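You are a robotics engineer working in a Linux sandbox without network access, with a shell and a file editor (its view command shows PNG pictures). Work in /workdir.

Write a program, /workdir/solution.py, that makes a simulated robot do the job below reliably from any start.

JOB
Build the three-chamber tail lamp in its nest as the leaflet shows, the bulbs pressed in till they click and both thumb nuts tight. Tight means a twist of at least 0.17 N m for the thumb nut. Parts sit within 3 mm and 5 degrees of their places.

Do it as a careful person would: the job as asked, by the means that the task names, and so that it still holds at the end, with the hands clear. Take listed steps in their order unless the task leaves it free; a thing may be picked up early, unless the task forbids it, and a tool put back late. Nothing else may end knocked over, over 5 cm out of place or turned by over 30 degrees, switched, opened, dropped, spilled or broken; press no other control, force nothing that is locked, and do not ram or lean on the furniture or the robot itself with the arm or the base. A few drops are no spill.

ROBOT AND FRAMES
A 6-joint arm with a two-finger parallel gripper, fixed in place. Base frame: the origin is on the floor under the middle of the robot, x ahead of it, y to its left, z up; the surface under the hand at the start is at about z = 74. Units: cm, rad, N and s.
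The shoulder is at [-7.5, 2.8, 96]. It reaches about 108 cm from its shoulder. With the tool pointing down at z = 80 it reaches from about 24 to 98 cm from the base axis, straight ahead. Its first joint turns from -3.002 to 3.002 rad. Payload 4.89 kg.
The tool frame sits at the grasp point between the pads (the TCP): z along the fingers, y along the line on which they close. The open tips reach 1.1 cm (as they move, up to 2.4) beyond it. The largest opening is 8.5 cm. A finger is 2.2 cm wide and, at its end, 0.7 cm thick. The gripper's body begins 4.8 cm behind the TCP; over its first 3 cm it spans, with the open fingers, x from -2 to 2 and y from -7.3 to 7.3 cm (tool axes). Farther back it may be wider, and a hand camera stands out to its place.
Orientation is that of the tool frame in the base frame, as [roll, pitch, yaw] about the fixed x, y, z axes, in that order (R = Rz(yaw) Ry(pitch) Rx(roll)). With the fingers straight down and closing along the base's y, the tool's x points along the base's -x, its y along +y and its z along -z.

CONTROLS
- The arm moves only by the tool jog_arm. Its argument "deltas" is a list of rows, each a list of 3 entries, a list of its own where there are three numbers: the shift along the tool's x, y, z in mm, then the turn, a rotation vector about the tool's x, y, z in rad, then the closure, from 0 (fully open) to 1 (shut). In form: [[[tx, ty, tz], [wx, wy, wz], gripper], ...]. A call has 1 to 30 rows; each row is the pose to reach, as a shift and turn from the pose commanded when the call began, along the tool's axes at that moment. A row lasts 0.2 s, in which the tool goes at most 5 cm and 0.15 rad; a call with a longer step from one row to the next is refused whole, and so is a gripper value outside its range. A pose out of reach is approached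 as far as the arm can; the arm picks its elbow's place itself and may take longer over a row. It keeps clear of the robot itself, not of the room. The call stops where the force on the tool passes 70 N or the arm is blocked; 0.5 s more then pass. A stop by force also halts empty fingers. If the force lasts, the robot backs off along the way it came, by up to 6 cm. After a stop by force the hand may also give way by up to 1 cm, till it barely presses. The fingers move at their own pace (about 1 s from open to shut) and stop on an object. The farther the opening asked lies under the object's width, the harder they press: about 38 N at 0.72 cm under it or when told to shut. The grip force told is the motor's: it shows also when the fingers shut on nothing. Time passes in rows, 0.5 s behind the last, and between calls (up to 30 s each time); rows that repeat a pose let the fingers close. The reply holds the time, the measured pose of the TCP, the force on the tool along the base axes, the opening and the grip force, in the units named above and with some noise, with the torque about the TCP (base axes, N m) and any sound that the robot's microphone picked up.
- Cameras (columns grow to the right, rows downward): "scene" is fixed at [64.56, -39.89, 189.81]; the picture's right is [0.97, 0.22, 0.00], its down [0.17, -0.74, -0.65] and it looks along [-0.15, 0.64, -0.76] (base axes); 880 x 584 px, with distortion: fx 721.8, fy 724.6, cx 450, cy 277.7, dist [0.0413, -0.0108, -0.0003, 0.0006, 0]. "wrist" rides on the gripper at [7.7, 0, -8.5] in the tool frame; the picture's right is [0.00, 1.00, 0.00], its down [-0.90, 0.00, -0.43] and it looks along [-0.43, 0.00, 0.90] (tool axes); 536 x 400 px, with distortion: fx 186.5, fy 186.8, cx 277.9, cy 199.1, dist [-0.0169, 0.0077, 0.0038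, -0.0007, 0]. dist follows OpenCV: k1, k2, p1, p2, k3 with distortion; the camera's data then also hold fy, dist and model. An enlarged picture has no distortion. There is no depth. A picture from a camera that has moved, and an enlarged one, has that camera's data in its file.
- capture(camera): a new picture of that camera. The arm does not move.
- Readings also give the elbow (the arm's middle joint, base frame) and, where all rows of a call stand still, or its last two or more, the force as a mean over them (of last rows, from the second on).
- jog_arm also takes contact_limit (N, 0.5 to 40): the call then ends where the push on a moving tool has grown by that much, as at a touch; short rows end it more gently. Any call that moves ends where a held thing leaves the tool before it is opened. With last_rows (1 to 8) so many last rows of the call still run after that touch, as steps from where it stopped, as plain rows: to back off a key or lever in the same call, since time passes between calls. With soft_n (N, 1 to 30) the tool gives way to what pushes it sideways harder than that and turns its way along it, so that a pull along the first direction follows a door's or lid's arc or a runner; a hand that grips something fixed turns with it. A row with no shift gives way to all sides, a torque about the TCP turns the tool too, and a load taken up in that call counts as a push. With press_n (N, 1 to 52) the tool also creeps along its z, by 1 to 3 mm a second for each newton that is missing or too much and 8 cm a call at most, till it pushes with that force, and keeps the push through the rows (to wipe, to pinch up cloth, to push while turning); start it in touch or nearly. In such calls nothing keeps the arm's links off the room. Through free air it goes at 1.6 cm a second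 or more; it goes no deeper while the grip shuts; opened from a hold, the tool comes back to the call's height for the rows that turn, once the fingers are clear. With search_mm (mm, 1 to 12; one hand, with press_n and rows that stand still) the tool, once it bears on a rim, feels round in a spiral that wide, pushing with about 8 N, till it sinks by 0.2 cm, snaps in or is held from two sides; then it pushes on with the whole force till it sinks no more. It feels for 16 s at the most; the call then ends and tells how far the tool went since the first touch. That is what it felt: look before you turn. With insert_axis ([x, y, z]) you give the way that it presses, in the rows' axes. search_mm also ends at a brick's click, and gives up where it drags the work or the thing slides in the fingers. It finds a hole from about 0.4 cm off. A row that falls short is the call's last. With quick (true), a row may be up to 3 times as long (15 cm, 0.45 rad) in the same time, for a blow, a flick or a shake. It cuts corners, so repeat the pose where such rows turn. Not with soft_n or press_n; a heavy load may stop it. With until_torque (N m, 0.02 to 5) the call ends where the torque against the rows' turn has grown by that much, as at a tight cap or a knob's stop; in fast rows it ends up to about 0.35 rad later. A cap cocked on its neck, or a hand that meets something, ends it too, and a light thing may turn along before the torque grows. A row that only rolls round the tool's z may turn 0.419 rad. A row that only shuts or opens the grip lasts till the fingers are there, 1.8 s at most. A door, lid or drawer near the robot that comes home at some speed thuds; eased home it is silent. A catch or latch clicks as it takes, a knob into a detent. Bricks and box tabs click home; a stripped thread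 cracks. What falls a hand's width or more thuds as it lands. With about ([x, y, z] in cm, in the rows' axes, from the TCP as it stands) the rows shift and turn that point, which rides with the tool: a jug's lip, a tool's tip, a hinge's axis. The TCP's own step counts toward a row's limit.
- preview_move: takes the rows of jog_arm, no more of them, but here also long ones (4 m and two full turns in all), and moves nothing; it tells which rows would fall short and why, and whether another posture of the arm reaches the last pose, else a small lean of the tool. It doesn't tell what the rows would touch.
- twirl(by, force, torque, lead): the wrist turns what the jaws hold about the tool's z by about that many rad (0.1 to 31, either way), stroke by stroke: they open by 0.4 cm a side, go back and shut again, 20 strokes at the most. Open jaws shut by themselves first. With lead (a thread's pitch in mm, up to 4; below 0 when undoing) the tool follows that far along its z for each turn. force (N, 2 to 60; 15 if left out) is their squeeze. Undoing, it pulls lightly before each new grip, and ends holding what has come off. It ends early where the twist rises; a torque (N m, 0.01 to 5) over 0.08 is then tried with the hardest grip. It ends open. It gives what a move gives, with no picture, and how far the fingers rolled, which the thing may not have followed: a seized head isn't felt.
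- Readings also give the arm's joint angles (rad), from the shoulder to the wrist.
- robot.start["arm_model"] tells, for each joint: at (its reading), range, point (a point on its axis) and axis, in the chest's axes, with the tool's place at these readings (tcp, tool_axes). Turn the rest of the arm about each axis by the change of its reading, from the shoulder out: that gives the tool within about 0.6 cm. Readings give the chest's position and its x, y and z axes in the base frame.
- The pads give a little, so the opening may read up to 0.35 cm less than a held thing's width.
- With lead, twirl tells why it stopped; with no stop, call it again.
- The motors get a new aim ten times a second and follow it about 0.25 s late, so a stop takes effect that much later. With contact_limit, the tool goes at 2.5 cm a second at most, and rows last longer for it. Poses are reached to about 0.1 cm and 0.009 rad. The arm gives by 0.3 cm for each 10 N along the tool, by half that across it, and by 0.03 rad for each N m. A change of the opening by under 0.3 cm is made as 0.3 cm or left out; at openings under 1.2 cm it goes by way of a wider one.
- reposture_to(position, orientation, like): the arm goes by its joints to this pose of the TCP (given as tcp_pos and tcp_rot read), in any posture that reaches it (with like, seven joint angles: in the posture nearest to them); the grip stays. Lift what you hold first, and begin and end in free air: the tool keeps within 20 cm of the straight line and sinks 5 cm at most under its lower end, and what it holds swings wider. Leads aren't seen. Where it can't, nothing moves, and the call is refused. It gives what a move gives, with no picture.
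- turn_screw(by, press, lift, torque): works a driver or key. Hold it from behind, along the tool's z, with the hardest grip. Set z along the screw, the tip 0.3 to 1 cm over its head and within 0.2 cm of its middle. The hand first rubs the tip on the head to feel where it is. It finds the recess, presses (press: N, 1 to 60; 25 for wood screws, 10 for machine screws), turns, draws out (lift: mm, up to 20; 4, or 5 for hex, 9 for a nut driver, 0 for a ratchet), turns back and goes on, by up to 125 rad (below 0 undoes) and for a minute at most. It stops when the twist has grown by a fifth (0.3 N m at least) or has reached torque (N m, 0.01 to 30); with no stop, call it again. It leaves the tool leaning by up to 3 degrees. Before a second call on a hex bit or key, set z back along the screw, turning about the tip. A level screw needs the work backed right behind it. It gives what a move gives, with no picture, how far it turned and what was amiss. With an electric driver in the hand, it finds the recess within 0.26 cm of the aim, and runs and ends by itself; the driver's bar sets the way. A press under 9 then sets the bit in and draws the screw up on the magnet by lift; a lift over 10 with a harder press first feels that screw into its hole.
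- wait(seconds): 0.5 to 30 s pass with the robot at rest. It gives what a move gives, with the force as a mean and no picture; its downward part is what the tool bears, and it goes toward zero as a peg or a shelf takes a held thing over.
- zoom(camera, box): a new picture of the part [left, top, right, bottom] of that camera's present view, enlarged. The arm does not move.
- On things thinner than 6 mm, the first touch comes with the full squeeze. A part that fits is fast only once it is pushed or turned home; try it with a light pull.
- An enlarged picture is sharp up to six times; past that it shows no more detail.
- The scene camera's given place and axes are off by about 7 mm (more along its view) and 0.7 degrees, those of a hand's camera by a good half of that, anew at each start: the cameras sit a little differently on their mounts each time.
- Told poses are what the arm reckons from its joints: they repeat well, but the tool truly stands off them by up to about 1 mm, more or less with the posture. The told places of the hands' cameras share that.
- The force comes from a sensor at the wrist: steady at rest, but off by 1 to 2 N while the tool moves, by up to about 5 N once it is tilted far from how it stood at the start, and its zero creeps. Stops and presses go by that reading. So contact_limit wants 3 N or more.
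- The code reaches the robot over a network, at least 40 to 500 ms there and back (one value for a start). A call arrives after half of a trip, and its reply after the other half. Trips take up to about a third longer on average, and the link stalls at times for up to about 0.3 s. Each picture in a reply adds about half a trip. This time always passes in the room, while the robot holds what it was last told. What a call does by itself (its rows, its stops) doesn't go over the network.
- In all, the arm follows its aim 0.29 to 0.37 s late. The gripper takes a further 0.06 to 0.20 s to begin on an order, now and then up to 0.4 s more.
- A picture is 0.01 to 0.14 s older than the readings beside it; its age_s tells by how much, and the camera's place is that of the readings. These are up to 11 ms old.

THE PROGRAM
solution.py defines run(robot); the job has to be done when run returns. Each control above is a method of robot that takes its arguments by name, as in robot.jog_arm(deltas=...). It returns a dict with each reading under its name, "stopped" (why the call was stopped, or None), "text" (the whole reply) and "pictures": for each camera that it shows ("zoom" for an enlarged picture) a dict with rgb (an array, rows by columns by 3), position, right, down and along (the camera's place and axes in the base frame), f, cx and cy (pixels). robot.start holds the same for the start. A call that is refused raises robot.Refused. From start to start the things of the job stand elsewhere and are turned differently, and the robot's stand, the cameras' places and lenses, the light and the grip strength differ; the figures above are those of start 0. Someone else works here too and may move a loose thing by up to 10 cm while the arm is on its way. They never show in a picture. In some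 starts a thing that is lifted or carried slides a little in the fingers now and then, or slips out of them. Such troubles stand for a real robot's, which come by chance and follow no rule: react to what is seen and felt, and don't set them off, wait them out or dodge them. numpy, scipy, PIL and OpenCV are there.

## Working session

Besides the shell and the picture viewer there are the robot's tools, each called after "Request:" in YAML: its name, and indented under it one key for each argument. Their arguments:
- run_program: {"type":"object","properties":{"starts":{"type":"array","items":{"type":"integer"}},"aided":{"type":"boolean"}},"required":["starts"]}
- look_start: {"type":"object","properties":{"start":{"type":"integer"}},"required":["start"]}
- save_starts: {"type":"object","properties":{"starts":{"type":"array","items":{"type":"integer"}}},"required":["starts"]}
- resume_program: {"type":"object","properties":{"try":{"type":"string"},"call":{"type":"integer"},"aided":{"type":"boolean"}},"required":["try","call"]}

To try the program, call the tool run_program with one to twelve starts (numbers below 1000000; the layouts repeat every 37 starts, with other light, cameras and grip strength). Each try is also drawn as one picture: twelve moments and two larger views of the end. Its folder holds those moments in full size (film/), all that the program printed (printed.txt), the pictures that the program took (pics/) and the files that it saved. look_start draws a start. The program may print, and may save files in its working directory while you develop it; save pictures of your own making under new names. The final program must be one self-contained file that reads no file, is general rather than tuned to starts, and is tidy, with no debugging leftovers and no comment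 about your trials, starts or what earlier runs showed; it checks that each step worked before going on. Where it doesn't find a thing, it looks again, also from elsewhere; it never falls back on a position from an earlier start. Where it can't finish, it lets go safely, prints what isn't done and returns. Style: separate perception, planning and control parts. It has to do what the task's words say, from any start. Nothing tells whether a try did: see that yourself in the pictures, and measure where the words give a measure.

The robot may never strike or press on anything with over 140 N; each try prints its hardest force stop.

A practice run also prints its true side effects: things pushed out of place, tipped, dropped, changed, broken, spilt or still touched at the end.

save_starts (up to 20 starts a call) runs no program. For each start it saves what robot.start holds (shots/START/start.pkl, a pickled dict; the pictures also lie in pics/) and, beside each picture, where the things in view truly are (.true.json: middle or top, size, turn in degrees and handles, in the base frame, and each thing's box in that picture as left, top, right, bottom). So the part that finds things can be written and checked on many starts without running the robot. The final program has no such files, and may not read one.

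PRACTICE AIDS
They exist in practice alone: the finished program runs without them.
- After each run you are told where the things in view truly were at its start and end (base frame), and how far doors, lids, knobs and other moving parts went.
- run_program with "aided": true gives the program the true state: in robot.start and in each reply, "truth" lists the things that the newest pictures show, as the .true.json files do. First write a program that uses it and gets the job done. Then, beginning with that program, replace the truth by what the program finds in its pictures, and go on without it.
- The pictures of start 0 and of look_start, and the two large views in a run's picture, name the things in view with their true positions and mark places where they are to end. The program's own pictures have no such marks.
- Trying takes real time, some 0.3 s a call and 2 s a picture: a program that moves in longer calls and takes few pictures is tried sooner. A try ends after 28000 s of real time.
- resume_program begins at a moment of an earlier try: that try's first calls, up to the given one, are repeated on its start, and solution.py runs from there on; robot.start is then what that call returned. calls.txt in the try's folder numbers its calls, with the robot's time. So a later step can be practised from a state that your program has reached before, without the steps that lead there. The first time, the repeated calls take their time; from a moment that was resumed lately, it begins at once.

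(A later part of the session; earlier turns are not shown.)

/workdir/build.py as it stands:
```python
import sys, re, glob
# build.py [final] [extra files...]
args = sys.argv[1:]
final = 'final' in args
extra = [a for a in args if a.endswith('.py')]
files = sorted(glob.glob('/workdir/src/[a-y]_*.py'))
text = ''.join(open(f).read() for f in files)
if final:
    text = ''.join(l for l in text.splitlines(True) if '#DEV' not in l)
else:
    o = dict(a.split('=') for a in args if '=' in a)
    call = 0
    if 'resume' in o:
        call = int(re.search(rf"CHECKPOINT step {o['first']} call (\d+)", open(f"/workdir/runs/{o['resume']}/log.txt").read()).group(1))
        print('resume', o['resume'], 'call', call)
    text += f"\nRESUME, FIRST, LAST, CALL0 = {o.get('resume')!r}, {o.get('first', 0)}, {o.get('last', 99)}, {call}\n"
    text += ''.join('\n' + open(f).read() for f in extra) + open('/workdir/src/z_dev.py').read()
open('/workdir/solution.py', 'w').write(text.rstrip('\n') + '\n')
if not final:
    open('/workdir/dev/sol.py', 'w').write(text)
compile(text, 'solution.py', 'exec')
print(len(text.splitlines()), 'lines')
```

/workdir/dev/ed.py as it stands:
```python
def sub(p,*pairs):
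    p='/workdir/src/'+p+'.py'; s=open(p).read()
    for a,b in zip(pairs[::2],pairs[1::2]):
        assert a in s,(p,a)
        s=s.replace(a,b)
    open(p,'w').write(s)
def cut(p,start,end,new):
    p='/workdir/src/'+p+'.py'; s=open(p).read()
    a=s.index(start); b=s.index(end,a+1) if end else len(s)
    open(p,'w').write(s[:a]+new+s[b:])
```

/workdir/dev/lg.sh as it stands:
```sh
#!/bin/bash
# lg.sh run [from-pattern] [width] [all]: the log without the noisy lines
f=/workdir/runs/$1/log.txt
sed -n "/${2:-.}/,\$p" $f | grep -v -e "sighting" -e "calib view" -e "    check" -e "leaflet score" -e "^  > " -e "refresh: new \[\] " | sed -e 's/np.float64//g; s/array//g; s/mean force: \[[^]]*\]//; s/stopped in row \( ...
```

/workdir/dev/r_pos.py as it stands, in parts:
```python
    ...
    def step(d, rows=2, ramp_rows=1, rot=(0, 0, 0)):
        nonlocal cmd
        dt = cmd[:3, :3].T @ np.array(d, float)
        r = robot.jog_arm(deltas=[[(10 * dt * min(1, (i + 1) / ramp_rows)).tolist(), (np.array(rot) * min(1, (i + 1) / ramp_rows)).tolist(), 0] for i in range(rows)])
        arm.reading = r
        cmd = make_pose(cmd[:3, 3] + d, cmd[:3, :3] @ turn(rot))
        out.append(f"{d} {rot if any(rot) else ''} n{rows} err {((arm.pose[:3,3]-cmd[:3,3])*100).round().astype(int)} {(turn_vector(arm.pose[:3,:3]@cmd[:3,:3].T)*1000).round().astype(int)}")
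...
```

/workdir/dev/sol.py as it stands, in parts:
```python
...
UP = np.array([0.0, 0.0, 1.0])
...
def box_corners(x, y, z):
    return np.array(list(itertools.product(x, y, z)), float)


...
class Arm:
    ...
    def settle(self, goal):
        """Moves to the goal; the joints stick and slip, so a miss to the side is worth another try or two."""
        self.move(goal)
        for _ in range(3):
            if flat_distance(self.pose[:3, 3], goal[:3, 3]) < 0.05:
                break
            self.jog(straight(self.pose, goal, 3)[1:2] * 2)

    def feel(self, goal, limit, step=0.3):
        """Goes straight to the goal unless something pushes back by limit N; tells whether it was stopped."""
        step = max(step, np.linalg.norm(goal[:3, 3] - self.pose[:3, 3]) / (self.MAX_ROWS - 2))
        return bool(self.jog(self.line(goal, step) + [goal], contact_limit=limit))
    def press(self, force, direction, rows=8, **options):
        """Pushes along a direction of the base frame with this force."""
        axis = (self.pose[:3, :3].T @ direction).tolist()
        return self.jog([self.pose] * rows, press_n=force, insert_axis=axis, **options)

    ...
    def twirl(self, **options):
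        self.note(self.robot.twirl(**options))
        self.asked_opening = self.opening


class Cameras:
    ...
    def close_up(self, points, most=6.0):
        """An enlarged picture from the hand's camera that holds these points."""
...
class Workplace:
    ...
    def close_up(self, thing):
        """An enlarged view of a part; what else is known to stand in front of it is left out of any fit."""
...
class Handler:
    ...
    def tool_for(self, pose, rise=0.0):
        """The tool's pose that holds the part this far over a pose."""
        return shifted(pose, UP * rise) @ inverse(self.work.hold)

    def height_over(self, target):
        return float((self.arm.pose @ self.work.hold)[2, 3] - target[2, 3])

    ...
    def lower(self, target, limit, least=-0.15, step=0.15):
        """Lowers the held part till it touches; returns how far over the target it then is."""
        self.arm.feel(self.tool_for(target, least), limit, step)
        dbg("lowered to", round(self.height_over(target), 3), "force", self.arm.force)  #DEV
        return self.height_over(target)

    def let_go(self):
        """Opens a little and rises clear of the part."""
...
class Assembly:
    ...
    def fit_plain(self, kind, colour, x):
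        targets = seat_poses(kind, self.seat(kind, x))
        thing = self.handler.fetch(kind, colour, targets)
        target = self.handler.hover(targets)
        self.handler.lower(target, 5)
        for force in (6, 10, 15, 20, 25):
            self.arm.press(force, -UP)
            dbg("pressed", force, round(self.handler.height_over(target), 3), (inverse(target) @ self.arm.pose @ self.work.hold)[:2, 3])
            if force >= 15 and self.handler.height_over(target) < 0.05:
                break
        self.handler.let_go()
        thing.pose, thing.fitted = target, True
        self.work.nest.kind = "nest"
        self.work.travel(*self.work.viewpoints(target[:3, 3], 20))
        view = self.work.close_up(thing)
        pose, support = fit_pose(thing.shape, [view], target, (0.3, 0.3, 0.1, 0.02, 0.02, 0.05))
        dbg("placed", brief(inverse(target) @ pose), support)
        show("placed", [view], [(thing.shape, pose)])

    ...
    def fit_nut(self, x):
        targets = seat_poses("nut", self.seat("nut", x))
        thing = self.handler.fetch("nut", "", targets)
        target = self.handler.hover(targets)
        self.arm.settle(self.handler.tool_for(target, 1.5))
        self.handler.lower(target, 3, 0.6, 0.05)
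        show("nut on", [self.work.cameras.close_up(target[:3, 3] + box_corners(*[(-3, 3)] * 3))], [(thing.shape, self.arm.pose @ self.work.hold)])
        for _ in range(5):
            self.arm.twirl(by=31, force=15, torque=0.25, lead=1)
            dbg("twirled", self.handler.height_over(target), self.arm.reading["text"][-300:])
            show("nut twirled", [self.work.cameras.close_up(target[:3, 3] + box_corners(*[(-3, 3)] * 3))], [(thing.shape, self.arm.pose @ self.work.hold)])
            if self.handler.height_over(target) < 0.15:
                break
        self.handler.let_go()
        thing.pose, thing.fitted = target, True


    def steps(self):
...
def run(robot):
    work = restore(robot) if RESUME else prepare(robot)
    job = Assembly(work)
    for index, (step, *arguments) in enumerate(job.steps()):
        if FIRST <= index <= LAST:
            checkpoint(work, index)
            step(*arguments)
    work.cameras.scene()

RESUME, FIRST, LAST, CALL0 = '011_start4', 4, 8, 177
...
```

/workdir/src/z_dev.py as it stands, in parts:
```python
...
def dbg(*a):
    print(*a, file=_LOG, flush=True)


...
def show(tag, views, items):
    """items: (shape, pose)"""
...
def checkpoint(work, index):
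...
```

```bash
cd /workdir; dev/lg.sh 014_start4 . 170 | grep -v -e wait0 -e "^pick" -e pre-grasp -e "^located" | sed "s/{'press_n': \([0-9]*\)}/P\1/"
```

```text
CHECKPOINT step 4 call 178
 #186 t383.6 jog_a20 {'cl': 5} [27.2, 78.11, 77.31] F [0.4, -0.8, 0.8] w 7.08 0.0
in hand gasket 0.92 shift [ 0.064 0.03 -0.013] turn [-0.004 -0. 0.003]
in hand gasket 0.87 shift [ 0.005 -0.006 0.038] turn [ 0.004 -0.004 -0.001]
 #193 t400.0 jog_a29 {'cl': 5} [52.46, 59.35, 80.18] F [0.8, -0.4, 0.3] w 5.59 16.6 TOUCH
lowered to 1.049 force [ 0.8 -0.4 0.3]
 #194 t402.6 jog_a8 P6 [52.46, 59.35, 80.17] F [2.0, 0.1, 6.4] w 5.59 17.1 
pressed 6 1.039 [0.053 0.006]
 #195 t405.1 jog_a8 P10 [52.47, 59.39, 79.89] F [1.0, -0.5, 7.7] w 5.59 17.4 
pressed 10 0.759 [0.032 0.042]
 #196 t407.7 jog_a8 P15 [52.46, 59.39, 79.12] F [0.2, -1.4, 13.0] w 5.59 17.3 
pressed 15 -0.011 [0.028 0.031]
placed [-0.041 0.059 -0.059] z[-0.004 -0.001 1. ] h-0.37 0.7966387497587846
CHECKPOINT step 5 call 201
 #209 t432.5 jog_a19 {'cl': 5} [61.98, 67.73, 77.18] F [0.0, -0.5, 0.2] w 5.91 0.1
in hand orange lens 0.84 shift [0.005 0.015 0.064] turn [ 0.001 0.04 -0.003]
in hand orange lens 0.85 shift [-0.005 0.002 0.01 ] turn [-0.002 -0.005 -0.003]
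 #217 t450.3 jog_a26 {'cl': 5} [48.07, 63.64, 80.81] F [0.1, -0.5, 0.5] w 4.49 17.0
lowered to -0.115 force [ 0.1 -0.5 0.5]
 #218 t452.8 jog_a8 P6 [48.09, 63.64, 80.78] F [-0.6, -1.2, 6.0] w 4.49 17.4 
pressed 6 -0.145 [ 0.004 -0.029]
 #219 t455.4 jog_a8 P10 [48.1, 63.65, 80.78] F [-1.9, -2.6, 10.2] w 4.49 16.9 
pressed 10 -0.145 [ 0.004 -0.015]
 #220 t458.0 jog_a8 P15 [48.1, 63.68, 80.66] F [-0.6, -2.2, 14.8] w 4.49 16.9 
pressed 15 -0.265 [-0. 0.023]
placed [ 0.012 -0.003 -0.026] z[0.003 0.004 1. ] h1.02 0.9901960784313726
CHECKPOINT step 6 call 225
 #233 t482.9 jog_a19 {'cl': 5} [69.44, 23.3, 77.12] F [0.5, -0.6, 0.2] w 5.91 0.0
in hand red lens 0.77 shift [-0.036 0.035 0.114] turn [-0.012 0.01 -0.011]
in hand red lens 0.83 shift [ 0.016 -0. 0.004] turn [-0.001 0.012 0.002]
 #241 t503.0 jog_a27 {'cl': 5} [52.3, 59.52, 80.76] F [-0.2, -0.2, 1.2] w 4.44 17.5
lowered to -0.125 force [-0.2 -0.2 1.2]
 #242 t505.6 jog_a8 P6 [52.31, 59.52, 80.74] F [-1.6, -1.7, 6.7] w 4.44 18.2 
pressed 6 -0.145 [-0.046 0.035]
 #243 t508.1 jog_a8 P10 [52.31, 59.52, 80.74] F [-2.0, -2.0, 8.8] w 4.44 17.3 
pressed 10 -0.145 [-0.043 0.041]
 #244 t510.7 jog_a8 P15 [52.32, 59.53, 80.73] F [-3.3, -2.8, 14.9] w 4.44 17.7 
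pressed 15 -0.155 [-0.041 0.051]
placed [-0.054 -0.005 -0.059] z[0.001 0.006 1. ] h0.06 1.0
CHECKPOINT step 7 call 249
 #257 t535.9 jog_a20 {'cl': 5} [76.37, 33.3, 77.17] F [0.6, -0.5, 0.3] w 5.89 0.1
in hand white lens 0.87 shift [0.012 0.016 0.112] turn [-0.001 0.051 -0.006]
in hand white lens 0.84 shift [-0.001 -0.001 -0.006] turn [-0. -0.003 -0. ]
 #265 t555.0 jog_a27 {'cl': 5} [56.62, 55.12, 80.81] F [0.3, -0.5, 2.5] w 4.49 17.2
lowered to -0.089 force [ 0.3 -0.5 2.5]
 #266 t557.5 jog_a8 P6 [56.63, 55.13, 80.77] F [-0.1, -0.8, 7.1] w 4.49 17.5 
pressed 6 -0.129 [0.024 0.003]
 #267 t560.2 jog_a8 P10 [56.63, 55.13, 80.77] F [-1.1, -1.9, 11.1] w 4.49 17.5 
pressed 10 -0.129 [0.026 0.006]
 #268 t562.8 jog_a8 P15 [56.62, 55.12, 80.77] F [0.0, -0.9, 15.9] w 4.49 17.8 
pressed 15 -0.129 [0.03 0. ]
placed [ 0.075 -0.036 0.021] z[0. 0.002 1. ] h-0.15 1.0
CHECKPOINT step 8 call 273
 #281 t586.8 jog_a19 {'cl': 5} [70.03, 44.46, 77.32] F [0.5, -0.4, 0.2] w 6.99 0.1
in hand bezel 0.82 shift [0.048 0.006 0.02 ] turn [ 0.005 0.002 -0.002]
in hand bezel 0.75 shift [-0.043 0.011 0.042] turn [-0.003 -0.002 0.002]
 #288 t605.4 jog_a29 {'cl': 5} [52.3, 59.51, 79.84] F [-0.2, -0.6, 1.5] w 5.59 21.1
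lowered to -0.095 force [-0.2 -0.6 1.5]
 #289 t608.0 jog_a8 P6 [52.3, 59.51, 79.84] F [-1.1, -1.8, 6.7] w 5.59 21.0 
pressed 6 -0.095 [ 0.01 -0.009]
 #290 t610.5 jog_a8 P10 [52.31, 59.52, 79.84] F [-1.8, -2.2, 10.6] w 5.59 20.7 
pressed 10 -0.095 [0.01 0.005]
 #291 t613.1 jog_a8 P15 [52.31, 59.52, 79.83] F [-2.9, -2.9, 14.1] w 5.59 20.9 
pressed 15 -0.105 [0.01 0.005]
placed [-0.015 0.035 -0.169] z[0.007 0.002 1. ] h0.19 0.9292756041910084
```

```bash
cd /workdir; python3 - <<'EOF'
import sys; sys.path.insert(0,'dev')
from ed import *
sub('h_build','''            step(*arguments)
''','''            step(*arguments)
    checkpoint(work, LAST + 1)
''')
cut('h_build','''        self.arm.settle(self.handler.tool_for(target, 1.5))''','''        self.handler.let_go()
        thing.pose, thing.fitted = target, True


''','''        self.arm.settle(self.handler.tool_for(target, 1.5))
        dbg("NUT hover call", self.arm.robot.n)
        self.handler.lower(target, 3, 0.6, 0.05)
        self.arm.press(4, -UP)
        dbg("pressed", self.handler.height_over(target), self.arm.reading["joint_angles"] if "joint_angles" in self.arm.reading else list(self.arm.reading))
        show("nut on", [self.work.cameras.close_up(target[:3, 3] + box_corners(*[(-3, 3)] * 3))], [(thing.shape, self.arm.pose @ self.work.hold)])
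        for _ in range(6):
            self.arm.twirl(by=31 if _ else 6.3, force=15, torque=0.25, lead=1)
            dbg("twirled", self.handler.height_over(target), {k: v for k, v in self.arm.reading.items() if k not in ("text", "pictures")})
            show("nut twirled", [self.work.cameras.close_up(target[:3, 3] + box_corners(*[(-3, 3)] * 3))], [(thing.shape, self.arm.pose @ self.work.hold)])
            if self.handler.height_over(target) < 0.15 or self.arm.reading["stopped"]:
                break
''')
EOF
python3 build.py resume=014_start4 first=8 last=9
```

```text
resume 014_start4 call 273
1879 lines
```

Request:
resume_program:
  try: "014_start4"
  call: 273

```text
start 4: the program crashed; ended at 639 s after 35 calls; force stops 0; side effects: none; picture: runs/015_start4/film.png
truly, at the start (base frame, cm): triple reflector middle [45.8, 50.3, 74.8], turned 108.0 degrees; lamp gasket middle [27.1, 78.0, 75.6], turned 34.0 degrees; lamp bezel middle [70.0, 44.4, 75.8], turned 47.0 degrees; orange lens middle [62.0, 67.7, 75.8], turned 113.0 degrees; red lens middle [69.4, 23.3, 75.8], turned 124.0 degrees; white lens middle [76.4, 33.3, 75.8], turned -4.0 degrees; orange wedge bulb middle [43.5, 93.6, 75.0], turned 64.0 degrees; clear wedge bulb middle [34.2, 65.3, 75.0], turned 17.0 degrees; clear wedge bulb middle [37.2, 74.1, 75.0], turned 112.0 degrees; thumb nut middle [86.2, 46.0, 74.8], turned 64.0 degrees; thumb nut middle [82.7, 39.8, 74.8], turned -77.0 degrees; yellow parts rest middle [27.1, 78.0, 74.7], turned -56.0 degrees; lamp housing middle [52.3, 59.4, 77.5], turned -45.0 degrees; bulb rack middle [25.1, 90.9, 75.0], turned -45.0 degrees
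truly, at the end (base frame, cm): triple reflector middle [52.4, 59.4, 77.7], turned -45.0 degrees; lamp gasket middle [43.5, 66.6, 77.8], turned -23.0 degrees; lamp bezel middle [52.4, 59.7, 80.9], turned -41.0 degrees; red lens middle [69.4, 23.3, 75.8], turned 124.0 degrees; white lens middle [76.4, 33.3, 75.8], turned -4.0 degrees; orange wedge bulb middle [48.1, 63.6, 78.7], turned -45.0 degrees; clear wedge bulb middle [56.6, 55.1, 78.7], turned 136.0 degrees; clear wedge bulb middle [52.4, 59.4, 78.7], turned -45.0 degrees; thumb nut middle [86.2, 46.0, 74.8], turned 64.0 degrees; thumb nut middle [81.1, 30.8, 74.8], turned -77.0 degrees; blue parts rest middle [70.0, 44.4, 74.7], turned -43.0 degrees; leaflet middle [79.8, 71.0, 87.3], turned -46.0 degrees; lamp housing middle [52.4, 59.4, 77.5], turned -45.0 degrees
Traceback (most recent call last):
  File "solution.py", line 1876, in run
    _run(Recorder(robot))
    ~~~~^^^^^^^^^^^^^^^^^
  File "solution.py", line 1754, in run
    step(*arguments)
    ~~~~^^^^^^^^^^^^
  File "solution.py", line 1710, in fit_nut
    thing = self.handler.fetch("nut", "", targets)
  File "solution.py", line 1548, in fetch
    self.pick(thing, grasp)
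    ~~~~~~~~~^^^^^^^^^^^^^^
  File "solution.py", line 1565, in pick
    raise Setback("it is no longer where it was seen")
<run_path>.Setback: it is no longer where it was seen
```

View /workdir/runs/015_start4/film.png

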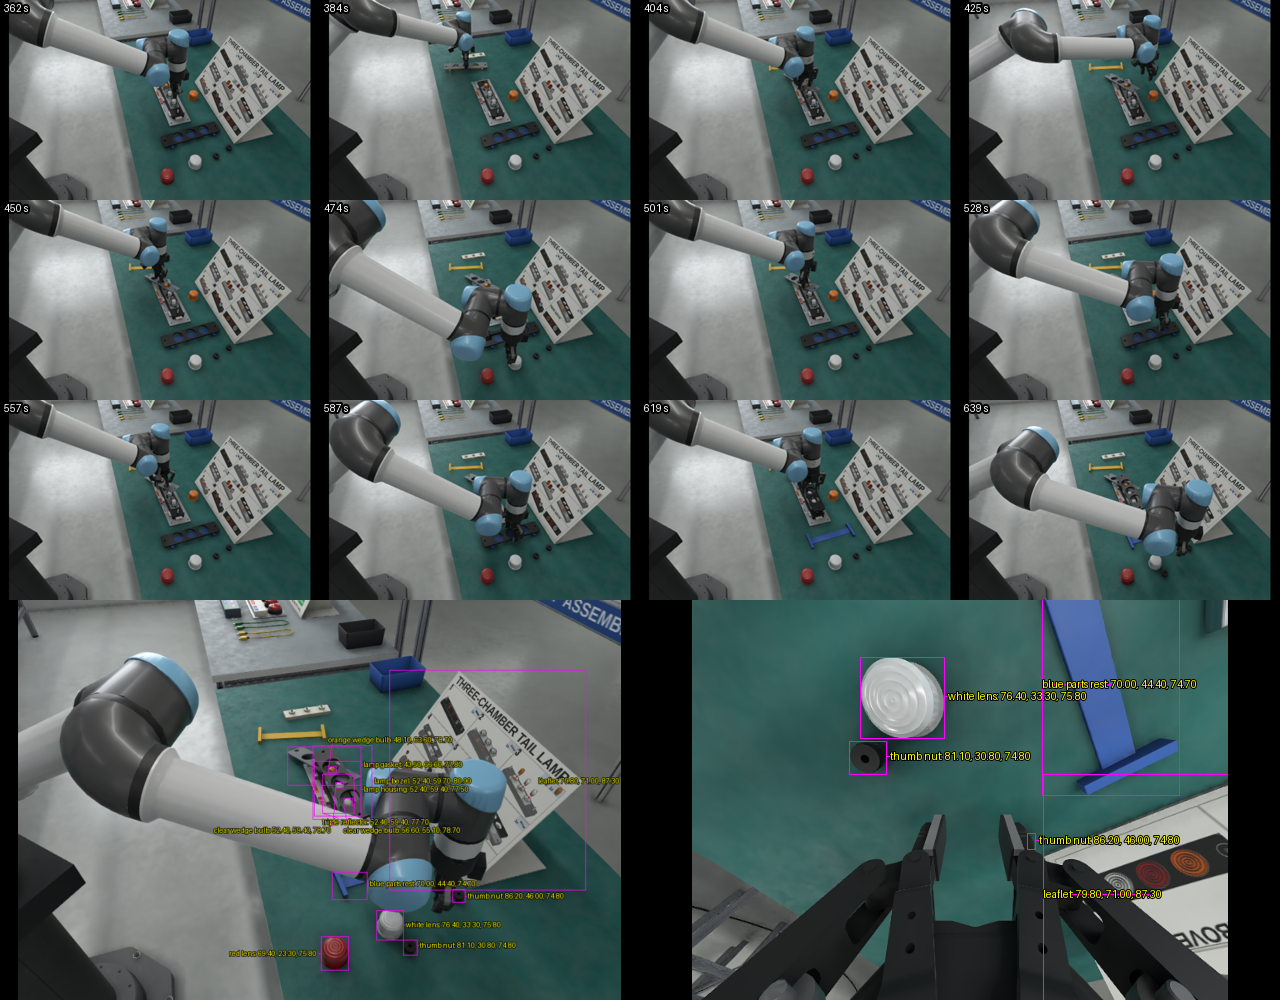

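```bash
cd /workdir; wc -l runs/014_start4/calls.txt runs/015_start4/calls.txt; paste <(sed -n 170,215p runs/014_start4/calls.txt | cut -c1-60) <(sed -n 170,215p runs/015_start4/calls.txt | cut -c1-90); dev/lg.sh 015_start4 . 170 | head -30
```

```text
  296 runs/014_start4/calls.txt
  308 runs/015_start4/calls.txt
  604 total
170 346.3 s zoom	170 346.3 s zoom
171 352.6 s jog_arm	171 352.6 s jog_arm
172 355.2 s jog_arm	172 355.2 s jog_arm
173 357.8 s jog_arm	173 357.8 s jog_arm
174 360.3 s jog_arm	174 360.3 s jog_arm
175 361.9 s jog_arm	175 361.9 s jog_arm
176 362.2 s zoom	176 362.2 s zoom
177 363.8 s wait	177 363.8 s wait
178 365.1 s wait	178 365.1 s wait
179 369.2 s jog_arm	179 369.2 s jog_arm
180 369.5 s zoom	180 369.5 s zoom
181 370.2 s zoom	181 370.2 s zoom
182 375.1 s jog_arm	182 375.1 s jog_arm
183 376.7 s jog_arm	183 376.7 s jog_arm
184 377.1 s zoom	184 377.1 s zoom
185 378.6 s jog_arm	185 378.6 s jog_arm
186 383.6 s jog_arm	186 383.6 s jog_arm
187 385.6 s jog_arm	187 385.6 s jog_arm
188 387.7 s jog_arm	188 387.7 s jog_arm
189 388.1 s zoom	189 388.1 s zoom
190 392.6 s jog_arm	190 391.9 s jog_arm
191 393.0 s zoom	191 392.2 s zoom
192 394.5 s jog_arm	192 393.8 s jog_arm
193 400.0 s jog_arm	193 398.8 s jog_arm
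194 402.6 s jog_arm	194 401.4 s jog_arm
195 405.1 s jog_arm	195 403.9 s jog_arm
196 407.7 s jog_arm	196 406.5 s jog_arm
197 409.9 s jog_arm	197 409.3 s jog_arm
198 412.0 s jog_arm	198 411.5 s jog_arm
199 416.0 s jog_arm	199 415.5 s jog_arm
200 416.4 s zoom	200 415.8 s zoom
201 417.9 s wait	201 417.4 s wait
202 420.1 s jog_arm	202 419.6 s jog_arm
203 420.5 s zoom	203 420.0 s zoom
204 421.1 s zoom	204 420.5 s zoom
205 424.3 s jog_arm	205 423.7 s jog_arm
206 425.9 s jog_arm	206 425.3 s jog_arm
207 426.2 s zoom	207 425.7 s zoom
208 427.8 s jog_arm	208 427.2 s jog_arm
209 432.5 s jog_arm	209 432.0 s jog_arm
210 434.6 s jog_arm	210 433.9 s jog_arm
211 436.8 s jog_arm	211 436.1 s jog_arm
212 437.1 s zoom	212 436.4 s zoom
213 440.9 s jog_arm	213 440.1 s jog_arm
214 441.2 s zoom	214 440.4 s zoom
215 442.7 s jog_arm	215 442.0 s jog_arm
 #274 t570.7 wait0 {'seconds': 0.5} [49.18, 66.8, 89.55] F [0.9, -0.9, -0.1] w 5.2 0.0 
CHECKPOINT step 8 call 274
 refresh: new [('white lens', ([76.3, 33.4, 74. ]), 0.79)] 4 clutter
located bezel [70.087 44.554 75.416] z[ 0. -0. 1.] h47.01 0.81
pick bezel [70.087 44.554 77.263] z[ 0. 0. -1.] h-132.99 open 7.0 final True cost 0.0
pre-grasp [70.104 44.514 75.399] z[-0.003 -0.005 1. ] h46.95 0.8 moved [ 0.017 -0.041 -0.017]
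 #282 t587.2 jog_a20 {'cl': 5} [70.09, 44.46, 77.24] F [0.2, -0.9, -0.1] w 6.99 0.0
in hand bezel 0.81 shift [0.06 0.007 0.027] turn [0.006 0.011 0.004]
in hand bezel 0.81 shift [-0.011 -0.019 -0.074] turn [-0.002 -0.013 0.003]
 #292 t606.2 jog_a29 {'cl': 5} [52.42, 59.48, 82.54] F [0.3, 0.0, 0.8] w 5.59 20.6 TOUCH
lowered to 2.787 force [0.3 0. 0.8]
 #293 t608.8 jog_a8 {'press_n': 6} [52.41, 59.52, 82.51] F [0.8, 1.3, 5.6] w 5.59 20.9 
pressed 6 2.758 [-0.018 0.059]
 #294 t611.3 jog_a8 {'press_n': 10} [52.42, 59.55, 82.44] F [0.6, 2.8, 9.1] w 5.59 20.7 
pressed 10 2.688 [-0.036 0.091]
 #295 t613.8 jog_a8 {'press_n': 15} [52.48, 59.62, 82.43] F [-0.8, 2.2, 12.9] w 5.59 21.0 
pressed 15 2.678 [-0.047 0.182]
 #296 t616.5 jog_a8 {'press_n': 20} [52.51, 59.66, 82.28] F [0.4, 2.5, 18.3] w 5.59 21.0 
pressed 20 2.528 [-0.05 0.241]
 #297 t619.0 jog_a8 {'press_n': 25} [52.54, 59.69, 82.18] F [0.8, 3.1, 23.1] w 5.59 21.7 
pressed 25 2.428 [-0.043 0.291]
placed [ 0.16 0.12 -0.039] z[ 0.016 -0.001 1. ] h0.91 0.1813100240160125
 #302 t629.7 wait0 {'seconds': 0.5} [56.38, 64.58, 88.35] F [1.3, -0.3, -0.2] w 6.33 0.0 
CHECKPOINT step 9 call 302
located nut [82.778 39.892 74.029] z[-0. 0. 1.] h-52.57 0.72
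pick nut [82.778 39.892 76.824] z[ 0. 0. -1.] h-165.00 open 3.7399999999999998 final True cost 0.0
pre-grasp [82.773 39.891 74.029] z[-0. 0. 1.] h-52.57 0.0 moved [-0.006 -0.001 -0. ]
Traceback (most recent call last):
 File "solution.py", line 1876, in run
 _run(Recorder(robot))
```

```bash
cd /workdir; ls runs/015_start4/pics | head -20; python3 build.py resume=011_start4 first=4 last=9
```

```text
321_zoom.json
321_zoom.png
322_zoom.json
322_zoom.png
325_zoom.json
325_zoom.png
331_zoom.json
331_zoom.png
333_zoom.json
333_zoom.png
348_zoom.json
348_zoom.png
351_zoom.json
351_zoom.png
352_zoom.json
352_zoom.png
355_zoom.json
355_zoom.png
resume 011_start4 call 177
1879 lines
```

Request:
resume_program:
  try: "011_start4"
  call: 177

```text
start 4: the program crashed; ended at 634 s after 125 calls; force stops 0; side effects: none; picture: runs/016_start4/film.png
truly, at the start (base frame, cm): triple reflector middle [45.8, 50.3, 74.8], turned 108.0 degrees; lamp gasket middle [27.1, 78.0, 75.6], turned 34.0 degrees; lamp bezel middle [70.0, 44.4, 75.8], turned 47.0 degrees; orange lens middle [62.0, 67.7, 75.8], turned 113.0 degrees; red lens middle [69.4, 23.3, 75.8], turned 124.0 degrees; white lens middle [76.4, 33.3, 75.8], turned -4.0 degrees; orange wedge bulb middle [43.5, 93.6, 75.0], turned 64.0 degrees; clear wedge bulb middle [34.2, 65.3, 75.0], turned 17.0 degrees; clear wedge bulb middle [37.2, 74.1, 75.0], turned 112.0 degrees; thumb nut middle [86.2, 46.0, 74.8], turned 64.0 degrees; thumb nut middle [82.7, 39.8, 74.8], turned -77.0 degrees; yellow parts rest middle [27.1, 78.0, 74.7], turned -56.0 degrees; lamp housing middle [52.3, 59.4, 77.5], turned -45.0 degrees; bulb rack middle [25.1, 90.9, 75.0], turned -45.0 degrees
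truly, at the end (base frame, cm): lamp gasket middle [52.4, 59.5, 77.4], turned -45.0 degrees; lamp bezel middle [52.4, 59.5, 78.3], turned -45.0 degrees; orange lens middle [48.1, 63.7, 79.4], turned 111.0 degrees; red lens middle [52.3, 59.4, 79.4], turned 101.0 degrees; white lens middle [56.6, 55.2, 79.4], turned -20.0 degrees; thumb nut middle [86.2, 46.0, 74.8], turned 64.0 degrees; thumb nut middle [81.1, 30.8, 74.8], turned -80.0 degrees; blue parts rest middle [70.0, 44.4, 74.7], turned -43.0 degrees; leaflet middle [79.8, 71.0, 87.3], turned -46.0 degrees; lamp housing middle [52.3, 59.5, 77.5], turned -45.0 degrees
Traceback (most recent call last):
  File "solution.py", line 1876, in run
    _run(Recorder(robot))
    ~~~~^^^^^^^^^^^^^^^^^
  File "solution.py", line 1754, in run
    step(*arguments)
    ~~~~^^^^^^^^^^^^
  File "solution.py", line 1710, in fit_nut
    thing = self.handler.fetch("nut", "", targets)
  File "solution.py", line 1548, in fetch
    self.pick(thing, grasp)
    ~~~~~~~~~^^^^^^^^^^^^^^
  File "solution.py", line 1565, in pick
    raise Setback("it is no longer where it was seen")
<run_path>.Setback: it is no longer where it was seen
```

```bash
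cd /workdir; dev/lg.sh 016_start4 "CHECKPOINT step 8" 170 | grep -v -e wait0 | head -24
```

```text
CHECKPOINT step 8 call 270
located bezel [70.098 44.576 75.413] z[-0. -0. 1.] h47.02 0.81
pick bezel [70.098 44.576 77.26 ] z[ 0. 0. -1.] h-132.98 open 7.0 final True cost 0.0
pre-grasp [70.107 44.504 75.395] z[-0.003 -0.006 1. ] h46.97 0.8 moved [ 0.009 -0.071 -0.018]
 #278 t582.9 jog_a20 {'cl': 5} [70.11, 44.49, 77.23] F [0.3, 0.3, 0.1] w 7.08 0.2
in hand bezel 0.81 shift [0.041 0.003 0.032] turn [ 0.006 0.012 -0.002]
in hand bezel 0.73 shift [-0.038 0.01 0.04 ] turn [-0.003 -0.007 0.002]
 #288 t605.5 jog_a29 {'cl': 5} [52.36, 59.47, 79.8] F [-0.2, -0.4, 0.9] w 5.59 20.8
lowered to -0.074 force [-0.2 -0.4 0.9]
 #289 t608.1 jog_a8 {'press_n': 6} [52.37, 59.47, 79.8] F [-0.3, -1.7, 4.6] w 5.59 21.2 
pressed 6 -0.074 [0.024 0.016]
 #290 t610.6 jog_a8 {'press_n': 10} [52.37, 59.48, 79.8] F [-1.4, -2.6, 10.4] w 5.59 20.9 
pressed 10 -0.074 [0.017 0.023]
 #291 t613.1 jog_a8 {'press_n': 15} [52.38, 59.47, 79.79] F [-3.1, -1.1, 14.2] w 5.59 20.7 
pressed 15 -0.084 [0.031 0.025]
placed [-0.02 0.095 -0.158] z[0.003 0. 1. ] h0.28 0.9652530973882766
CHECKPOINT step 9 call 296
located nut [82.796 39.894 74.031] z[-0. -0. 1.] h-49.93 0.69
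pick nut [82.796 39.894 76.826] z[ 0. 0. -1.] h-165.00 open 3.7399999999999998 final True cost 0.0
pre-grasp [82.779 39.887 74.031] z[-0. -0. 1.] h-49.94 0.0 moved [-0.016 -0.007 -0. ]
Traceback (most recent call last):
 File "solution.py", line 1876, in run
 _run(Recorder(robot))
 ~~~~^^^^^^^^^^^^^^^^^
```

```bash
cd /workdir; sed -n '1,/^def fit_held/p' src/c_find.py
```

```text
# ======================================================================================
# Perception: finding things on the bench
# ======================================================================================

class Tints:
    """Soft colour classes of an image, judged against the green mat in it."""

    def __init__(self, image, valid=True):
        red, green, blue = np.moveaxis(np.asarray(image, np.float32), -1, 0)
        greenness = (green - red) / (green + red + 12)
        likely = (greenness > 0.09) & (blue < 1.2 * green) & (blue > 0.65 * green) & valid
        known = likely.sum() > 50
        self.mat_greenness = float(np.median(greenness[likely])) if known else 0.25
        self.light = (red + green + blue) / (np.median((red + green + blue)[likely]) if known else 200)
        self.blue = ramp(blue / (green + 4), 1.2, 1.45) * ramp(blue / (red + 4), 1.3, 1.7)
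        self.mat = ramp(greenness / self.mat_greenness, 0.3, 0.6) * (1 - self.blue)
        warm = ramp((red - blue) / (red + blue + 12), 0.17, 0.32)
        hue = (green - blue) / np.maximum(red - blue, 1)
        self.red = warm * (1 - ramp(hue, 0.12, 0.26))
        self.yellow = warm * ramp(hue, 0.58, 0.7)
        self.orange = warm - self.red - self.yellow
        self.grey = np.clip(1 - self.mat - self.blue - warm, 0, 1)
        self.dark = self.grey * (1 - ramp(self.light, 0.9, 1.4))
        self.pale = self.grey - self.dark
        self.white = self.grey * ramp(self.light, 1.2, 1.7)


def ramp(value, low, high):
    return np.clip((value - low) / (high - low), 0, 1)


class Overhead:
    """Views warped onto a level rectangle; each cell comes from the view that sees it most steeply."""

    def __init__(self, views, frame, halves, cell, hidden=()):
        self.views, self.frame, self.cell = views, frame, cell
        x, y = np.meshgrid(*[np.arange(-int(half / cell), int(half / cell) + 1) * cell for half in halves])
        self.points = carry(frame, np.dstack([x, y, 0 * x]))
        self.pixels = [view.project(self.points).astype(np.float32) for view in views]
        merits = [np.zeros(x.shape)]
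        for view, pixels in zip(views, self.pixels):
            covered = cv2.dilate(np.uint8(view.cover([*view.blockers, *hidden])), np.ones((5, 5)))
            free = view.shows(self.points) & (cv2.remap(covered, pixels, None, cv2.INTER_NEAREST) == 0)
            merits.append(free * unit(view.eye - self.points)[..., 2])
        self.owner = np.argmax(merits, 0) - 1
        self.valid = self.owner >= 0
        self.image = self.gather([view.smooth for view in views])
        self.tints = Tints(self.image, self.valid)

    def gather(self, images):
        chart = np.zeros(self.valid.shape + images[0].shape[2:], np.float32)
        for index, (image, pixels) in enumerate(zip(images, self.pixels)):
            own = self.owner == index
            chart[own] = cv2.remap(np.float32(image), pixels, None, cv2.INTER_LINEAR)[own]
        return chart

    def cover(self, solids, margin=0.0):
        """The cells in which these solids show."""
        return self.grown(self.gather([view.cover(solids) for view in self.views]) > 0.5, margin)

    def grown(self, mask, margin):
        return cv2.distanceTransform(np.uint8(~mask), cv2.DIST_L2, 3) <= margin / self.cell

    def read(self, layer, points):
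        """A layer's values straight under or over the points."""
        cells = (carry(inverse(self.frame), points) - carry(inverse(self.frame), self.points[0, 0])) / self.cell
        return ndimage.map_coordinates(np.float32(layer), np.moveaxis(cells[..., 1::-1], -1, 0), order=1)

    def bench(self):
        """The cells within the outline of the mat."""
        mat = cv2.morphologyEx(np.uint8((self.tints.mat > 0.7) & self.valid), cv2.MORPH_OPEN, np.ones((7, 7)))
        if mat.any():
            cv2.fillConvexPoly(mat, cv2.convexHull(cv2.findNonZero(mat)), 1)
        return self.valid & ~self.grown(mat == 0, 0.5)

    def matches(self, layer, stencil, least):
        """Slides and turns a stencil over a layer; gives the poses at which it scores best, best first."""
        steps = np.arange(-int(stencil.half / self.cell), int(stencil.half / self.cell) + 1) * self.cell
        x, y = np.meshgrid(steps, steps)
        angles = np.arange(0, max(stencil.period, 1e-3), 0.9 / stencil.half)
        scores = np.array([cv2.filter2D(np.float32(layer), -1,
                                        stencil.weights(x * np.cos(a) + y * np.sin(a), y * np.cos(a) - x * np.sin(a)),
                                        borderType=cv2.BORDER_CONSTANT) for a in angles])
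        best = scores.max(0)
        found = []
        while best.max() > least and len(found) < 4:
            cell = np.unravel_index(best.argmax(), best.shape)
            axes = self.frame[:3, :3] @ rot_z(angles[scores[:, cell[0], cell[1]].argmax()])
            found.append((float(best[cell]), make_pose(self.points[cell], axes)))
            offsets = np.abs((self.points - self.points[cell]) @ axes)
            best[(offsets[..., 0] < 0.8 * stencil.length) & (offsets[..., 1] < 0.8 * stencil.width)] = 0
        return found


@dataclass
class Stencil:
    """How a part shows from above: a rounded bar of one tint, with a hole over each chamber if hole > 0."""
    kind: str
    colour: str
    tint: str
    length: float
    width: float
    corner: float = 0.3
    hole: float = 0.0
    lift: float = 0.0

    @property
    def half(self):
        return np.hypot(self.length, self.width) / 2 + 1

    @property
    def period(self):
        return 0.0 if self.length == self.width else np.pi

    def weights(self, x, y):
        beyond = np.abs([x, y]) - np.reshape([self.length, self.width], (2, 1, 1)) / 2 + self.corner
        outside = np.linalg.norm(np.maximum(beyond, 0), axis=0) + np.minimum(beyond.max(0), 0) - self.corner
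        in_hole = np.max([self.hole - np.hypot(x - middle, y) for middle in CHAMBERS.values()], 0)
        body = (outside < -0.15) & ((in_hole < -0.15) | (self.hole == 0))
        gaps = [mask for mask in ((outside > 0.35) & (outside < 1.0), in_hole > 0.2) if mask.any()]
        return np.float32(body / body.sum() - sum(mask / mask.sum() for mask in gaps) / len(gaps))


# From large to small: each group is sought in what the groups before it leave unexplained.
STENCILS = [
    [Stencil("gasket", "", "grey", 26, 5.6, hole=1.97, lift=REST_HEIGHT),
     Stencil("bezel", "", "grey", 26, 5.6, hole=2.33, lift=REST_HEIGHT),
     Stencil("reflector", "", "pale", 16.4, 4.4, hole=1.5), Stencil("rack", "", "white", 15, 4)],
    [Stencil("lens", colour, colour, 4.9, 4.9, 2.45) for colour in CHAMBERS],
    [Stencil("nut", "", "dark", 2.4, 2.4, 1.2), Stencil("bulb", "orange", "orange", 2.3, 2.0, 0.9),
     Stencil("bulb", "clear", "pale", 2.9, 2.0, 0.9)],
]


def best_views(views, point, count=2):
    """The views that show the point most steeply."""
    showing = [view for view in views if view.shows(point, 12) and not any(
        solid.hides(view.eye, point[None])[0] for solid in view.blockers)]
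    return sorted(showing, key=lambda view: -unit(view.eye - point)[2])[:count]


def fit_level(kind, views, guess, reach):
    """The pose and support of a part that lies level near the guess."""
    shape = SHAPES[kind]
    start = best_shift(shape, views, guess, np.eye(3)[:2], reach) if reach > 0.45 else None
    return fit_pose(shape, views, guess, (1, 1, 0.02, 0.002, 0.002, 0.1), reach=min(reach, 0.5), start=start)


def silhouette_matches(thing, view, guesses, hidden):
    """The guesses, each slid to where its silhouette covers the most that is not mat; best first."""
    chart = Overhead([view], make_pose(guesses[0][:3, 3]), (thing.shape.radius + 2.5,) * 2, 0.1, hidden)
    tints = chart.tints
    stuff = (1 - 2 * tints.mat) * chart.valid
    tinted = (tints.orange - tints.grey) * chart.valid * (thing.colour == "orange")
    near = np.linalg.norm(chart.points - chart.frame[:3, 3], axis=2) < 1.6
    found = []
    for guess in guesses:
        solids = [solid.at(guess) for solid in thing.shape.solids]
        score = sum(cv2.filter2D(np.float32(layer), -1, np.float32(chart.cover(part)), borderType=cv2.BORDER_CONSTANT)
                    for layer, part in ((stuff, solids), (0.5 * tinted, solids[-1:]))) * near
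        cell = np.unravel_index(score.argmax(), score.shape)
        found.append((score[cell], shifted(guess, chart.points[cell] - chart.frame[:3, 3])))
    return [pose for _, pose in sorted(found, key=lambda each: -each[0])]


def fit_lying_bulb(bulb, views, table_z, hidden, thorough):
    """The pose and support of a bulb on its side; thorough also finds its roll, and its slope if it leans."""
    place = (*bulb.position[:2], table_z + 0.97)
    guesses = [make_pose(place, rot_z(angle) @ rot_y(np.pi / 2 + 0.05) @ rot_z(0.4))
               for angle in np.arange(0, 2 * np.pi, np.pi / 12)]
    matches = silhouette_matches(bulb, views[0], guesses, hidden)
    reversed_match = next(pose for pose in matches if pose[:3, 2] @ matches[0][:3, 2] < 0)
    starts = [pose @ spun(rot_z(roll)) for pose in (matches[0], reversed_match)
              for roll in np.arange(4 if thorough else 1) * np.pi / 4]
    spread = (0.5, 0.5, 0.2, 0.3, 0.2, 0.3) if thorough else (0.5, 0.5, 0.03, 0.3, 0.03, 0.3)
    fits = [fit_pose(bulb.shape, views, start, spread, rot_z(heading(start[:3, 2])), 0.35) for start in starts]
    return max(fits, key=lambda fit: fit[1])


def fit_sighting(stencil, pose, views, table_z, hidden):
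    """The part as fitted where its stencil matched."""
    thing = Thing(stencil.kind, pose, stencil.colour)
    if stencil.kind == "bulb":
        fits = [fit_lying_bulb(thing, views, table_z, hidden, False)]
    else:
        fits = [fit_level(stencil.kind, views, make_pose((*pose[:2, 3], table_z + lift), pose[:3, :3]), 0.8)
                for lift in {stencil.lift, 0.0}]
    thing.pose, thing.support = max(fits, key=lambda fit: fit[1])
    return thing


def still_there(thing, views):
    """Whether the views bear out that the part lies where it did."""
    if not views:
        return True
    pose, support = fit_pose(thing.shape, views, thing.pose, (0.15, 0.15, 0.03, 0.01, 0.01, 0.03), reach=0.25)
    dbg("    check", thing.name, round(support, 2), round(flat_distance(pose[:3, 3], thing.position), 2))  #DEV
    return support > 0.5 and flat_distance(pose[:3, 3], thing.position) < 0.4


def find_things(chart, table_z, known=()):
    """The parts that the chart shows on the bench besides the known ones, and solids for whatever else is there."""
    free = chart.bench() & ~chart.cover([solid for thing in known for solid in thing.bulk()], 0.3)
    things = []
    for group in STENCILS:
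        sightings = []
        hidden = [solid for thing in (*known, *things) for solid in thing.bulk()]
        for stencil in group:
            tint = getattr(chart.tints, stencil.tint) * free
            if tint.sum() * chart.cell ** 2 < 0.25 * stencil.length * stencil.width:
                continue
            for score, pose in chart.matches(np.where(chart.valid, tint, 0.25), stencil, 0.42):
                views = best_views(chart.views, pose[:3, 3])
                if views:
                    thing = fit_sighting(stencil, pose, views, table_z, hidden)
                    dbg("    sighting", thing.name, brief(thing.pose), round(score, 2), round(thing.support, 2))  #DEV
                    sightings.append((score + thing.support, thing))
        for merit, thing in sorted(sightings, key=lambda each: -each[0]):
            area = chart.cover(thing.bulk())
            if merit > 1.2 and thing.support > 0.45 and (area & free).sum() > 0.6 * area.sum():
                things.append(thing)
                free &= ~chart.grown(area, 0.3)
    return things, find_clutter(chart, free, table_z)


def find_clutter(chart, free, table_z):
    """Prisms over the patches that are not mat: the rests, the bin, or a part in an odd position."""
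    stuff = cv2.morphologyEx(np.uint8(free & (chart.tints.mat < 0.3)), cv2.MORPH_OPEN, np.ones((3, 3)))
    depth = cv2.distanceTransform(stuff, cv2.DIST_L2, 3) * chart.cell
    labels, count = ndimage.label(stuff)
    solids = []
    for label in range(1, count + 1):
        patch = labels == label
        if patch.sum() * chart.cell ** 2 > 0.4:
            height = np.clip(2 * depth[patch].max() + 0.3, REST_HEIGHT, 8)
            if height < 4.8 and (chart.tints.yellow + chart.tints.blue)[patch].mean() > 0.5:
                height = REST_HEIGHT
            rim = chart.points[patch][:, :2]
            solids.append(Solid([(x, y, table_z + z) for x, y in rim[ConvexHull(rim).vertices] for z in (0, height)]))
    return solids


def find_nest(view, around, half):
    """The nest's rough pose, from its orange, red and white sockets in a row on black; None if unseen."""
    top = TABLE_Z + NEST_THICKNESS + SOCKET_TOP - 0.3
    chart = Overhead([view], make_pose((around[0], around[1], top)), (half, half), 0.25)
    tints = chart.tints

    def spots(layer):
        smooth = cv2.GaussianBlur(layer * chart.valid, (0, 0), 2)
        return chart.points[(smooth > 0.35) & (smooth == ndimage.maximum_filter(smooth, 9))]

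    def share(layer, pose, offsets):
        return chart.read(layer * chart.valid, view.on_level(view.project(carry(pose, offsets)), top)).mean()

    best = (0.62, None)
    for red, orange in itertools.product(spots(tints.red), spots(tints.orange)):
        if abs(flat_distance(red, orange) - 6) < 0.9:
            pose = make_pose(red, rot_z(heading(red - orange)))
            housing = [(x, y, -0.3) for x in (-9.5, -4, -2, 2, 4, 9.5) for y in (-1.5, 0, 1.5)]
            score = min(share(tints.grey, pose, housing), share(tints.white, pose, ring(0.55, 0, 6, 8)) + 0.4,
                        share(1 - tints.white, pose, housing) + 0.25,
                        share(tints.mat, pose, [(x, y, -3) for x in range(-16, 17, 2) for y in (-7.5, 7.5)]) + 0.3)
            best = max(best, (score, pose), key=lambda each: each[0])
    return None if best[1] is None else shifted(best[1], UP * (TABLE_Z + NEST_THICKNESS - top))


def find_leaflet(views, nest, guess=None):
    """The leaflet's pose on the bench beyond the nest, from its white margin against the mat; None if unseen."""
    tints = [Tints(view.smooth) for view in views]
    free = [np.float32(~view.cover(view.blockers)) for view in views]
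    slope = unit(np.array([0, 14.7, 26.7]))
    rim = np.array([(x, 0, 0, 1) for x in range(-20, 21, 2)]
                   + [(x, up, -np.sign(x), 0) for x in (-21, 21) for up in range(1, 11)], float)
    best, spans, count = np.array([0.0, 22.0, 0.0]), np.array([20.0, 14.0, 0.5]), 21
    if guess is not None:
        guess = inverse(nest) @ guess
        best, spans, count = np.r_[guess[:2, 3], heading(guess[:3, 0])], spans / 4, 11
    for band in (1.2, 0.6, 0.3):
        steps = np.array(list(itertools.product(np.linspace(-1, 1, count), repeat=3)))
        trials = best + steps * spans
        score = -0.004 * (steps ** 2).sum(1)
        for side, tint in ((band, "grey"), (-band, "mat")):
            probes = (rim[:, :1] + side * rim[:, 2:3]) * (1, 0, 0) + (rim[:, 1:2] + side * rim[:, 3:]) * slope
            points = probes @ turn(trials[:, 2:] * UP).transpose(0, 2, 1)
            points = carry(nest, points + np.c_[trials[:, :2], np.full(len(trials), -NEST_THICKNESS)][:, None])
            seen = [view.sample(mask, points) * view.shows(points) for view, mask in zip(views, free)]
            votes = [view.sample(2 * getattr(each, tint) - 1, points) for view, each in zip(views, tints)]
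            score = score + ((np.array(votes) * seen).sum(0) / np.maximum(sum(seen), 1)).mean(1) / 2
        best, spans = trials[score.argmax()], spans / 3
    dbg("   leaflet score", score.max(), best)  #DEV
    return nest @ make_pose((best[0], best[1], -NEST_THICKNESS), rot_z(best[2])) if score.max() > 0.3 else None


def fit_held(thing, view, tool):
```

```bash
cd /workdir
python3 - <<'EOF'
import sys; sys.path.insert(0,'dev')
from ed import *
sub('h_build','''            step(*arguments)
''','''            for _ in range(3):
                try:
                    step(*arguments)
                    break
                except Setback as e:
                    dbg("SETBACK", e)
                    if work.held: raise
''')
EOF
python3 build.py resume=016_start4 first=9 last=9
```

```text
resume 016_start4 call 296
1885 lines
```

Request:
resume_program:
  try: "016_start4"
  call: 296

```text
start 4: the program ran to its end; ended at 767 s after 27 calls; force stops 0; side effects: tl lens white on the floor; picture: runs/017_start4/film.png
truly, at the start (base frame, cm): triple reflector middle [45.8, 50.3, 74.8], turned 108.0 degrees; lamp gasket middle [27.1, 78.0, 75.6], turned 34.0 degrees; lamp bezel middle [70.0, 44.4, 75.8], turned 47.0 degrees; orange lens middle [62.0, 67.7, 75.8], turned 113.0 degrees; red lens middle [69.4, 23.3, 75.8], turned 124.0 degrees; white lens middle [76.4, 33.3, 75.8], turned -4.0 degrees; orange wedge bulb middle [43.5, 93.6, 75.0], turned 64.0 degrees; clear wedge bulb middle [34.2, 65.3, 75.0], turned 17.0 degrees; clear wedge bulb middle [37.2, 74.1, 75.0], turned 112.0 degrees; thumb nut middle [86.2, 46.0, 74.8], turned 64.0 degrees; thumb nut middle [82.7, 39.8, 74.8], turned -77.0 degrees; yellow parts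 rest middle [27.1, 78.0, 74.7], turned -56.0 degrees; lamp housing middle [52.3, 59.4, 77.5], turned -45.0 degrees; bulb rack middle [25.1, 90.9, 75.0], turned -45.0 degrees
truly, at the end (base frame, cm): triple reflector middle [52.3, 59.3, 78.0], turned -45.0 degrees; lamp gasket middle [52.4, 59.4, 78.0], turned -45.0 degrees; lamp bezel middle [64.2, 46.9, 76.0], turned 26.0 degrees; orange lens middle [52.4, 78.2, 75.8], turned -70.0 degrees; red lens middle [52.1, 59.2, 79.3], turned 109.0 degrees; orange wedge bulb middle [48.1, 63.6, 78.7], turned -46.0 degrees; clear wedge bulb middle [56.6, 55.1, 78.7], turned 136.0 degrees; thumb nut middle [86.2, 46.0, 74.8], turned 64.0 degrees; thumb nut middle [44.0, 67.8, 79.8], turned 158.0 degrees; lamp housing middle [52.3, 59.4, 77.5], turned -45.0 degrees; yellow parts rest middle [27.1, 78.0, 74.7], turned -56.0 degrees; bulb rack middle [25.1, 90.9, 75.0], turned -45.0 degrees; leaflet middle [79.8, 71.0, 87.3], turned -46.0 degrees; blue parts rest middle [70.0, 44.4, 74.7], turned -43.0 degrees
```

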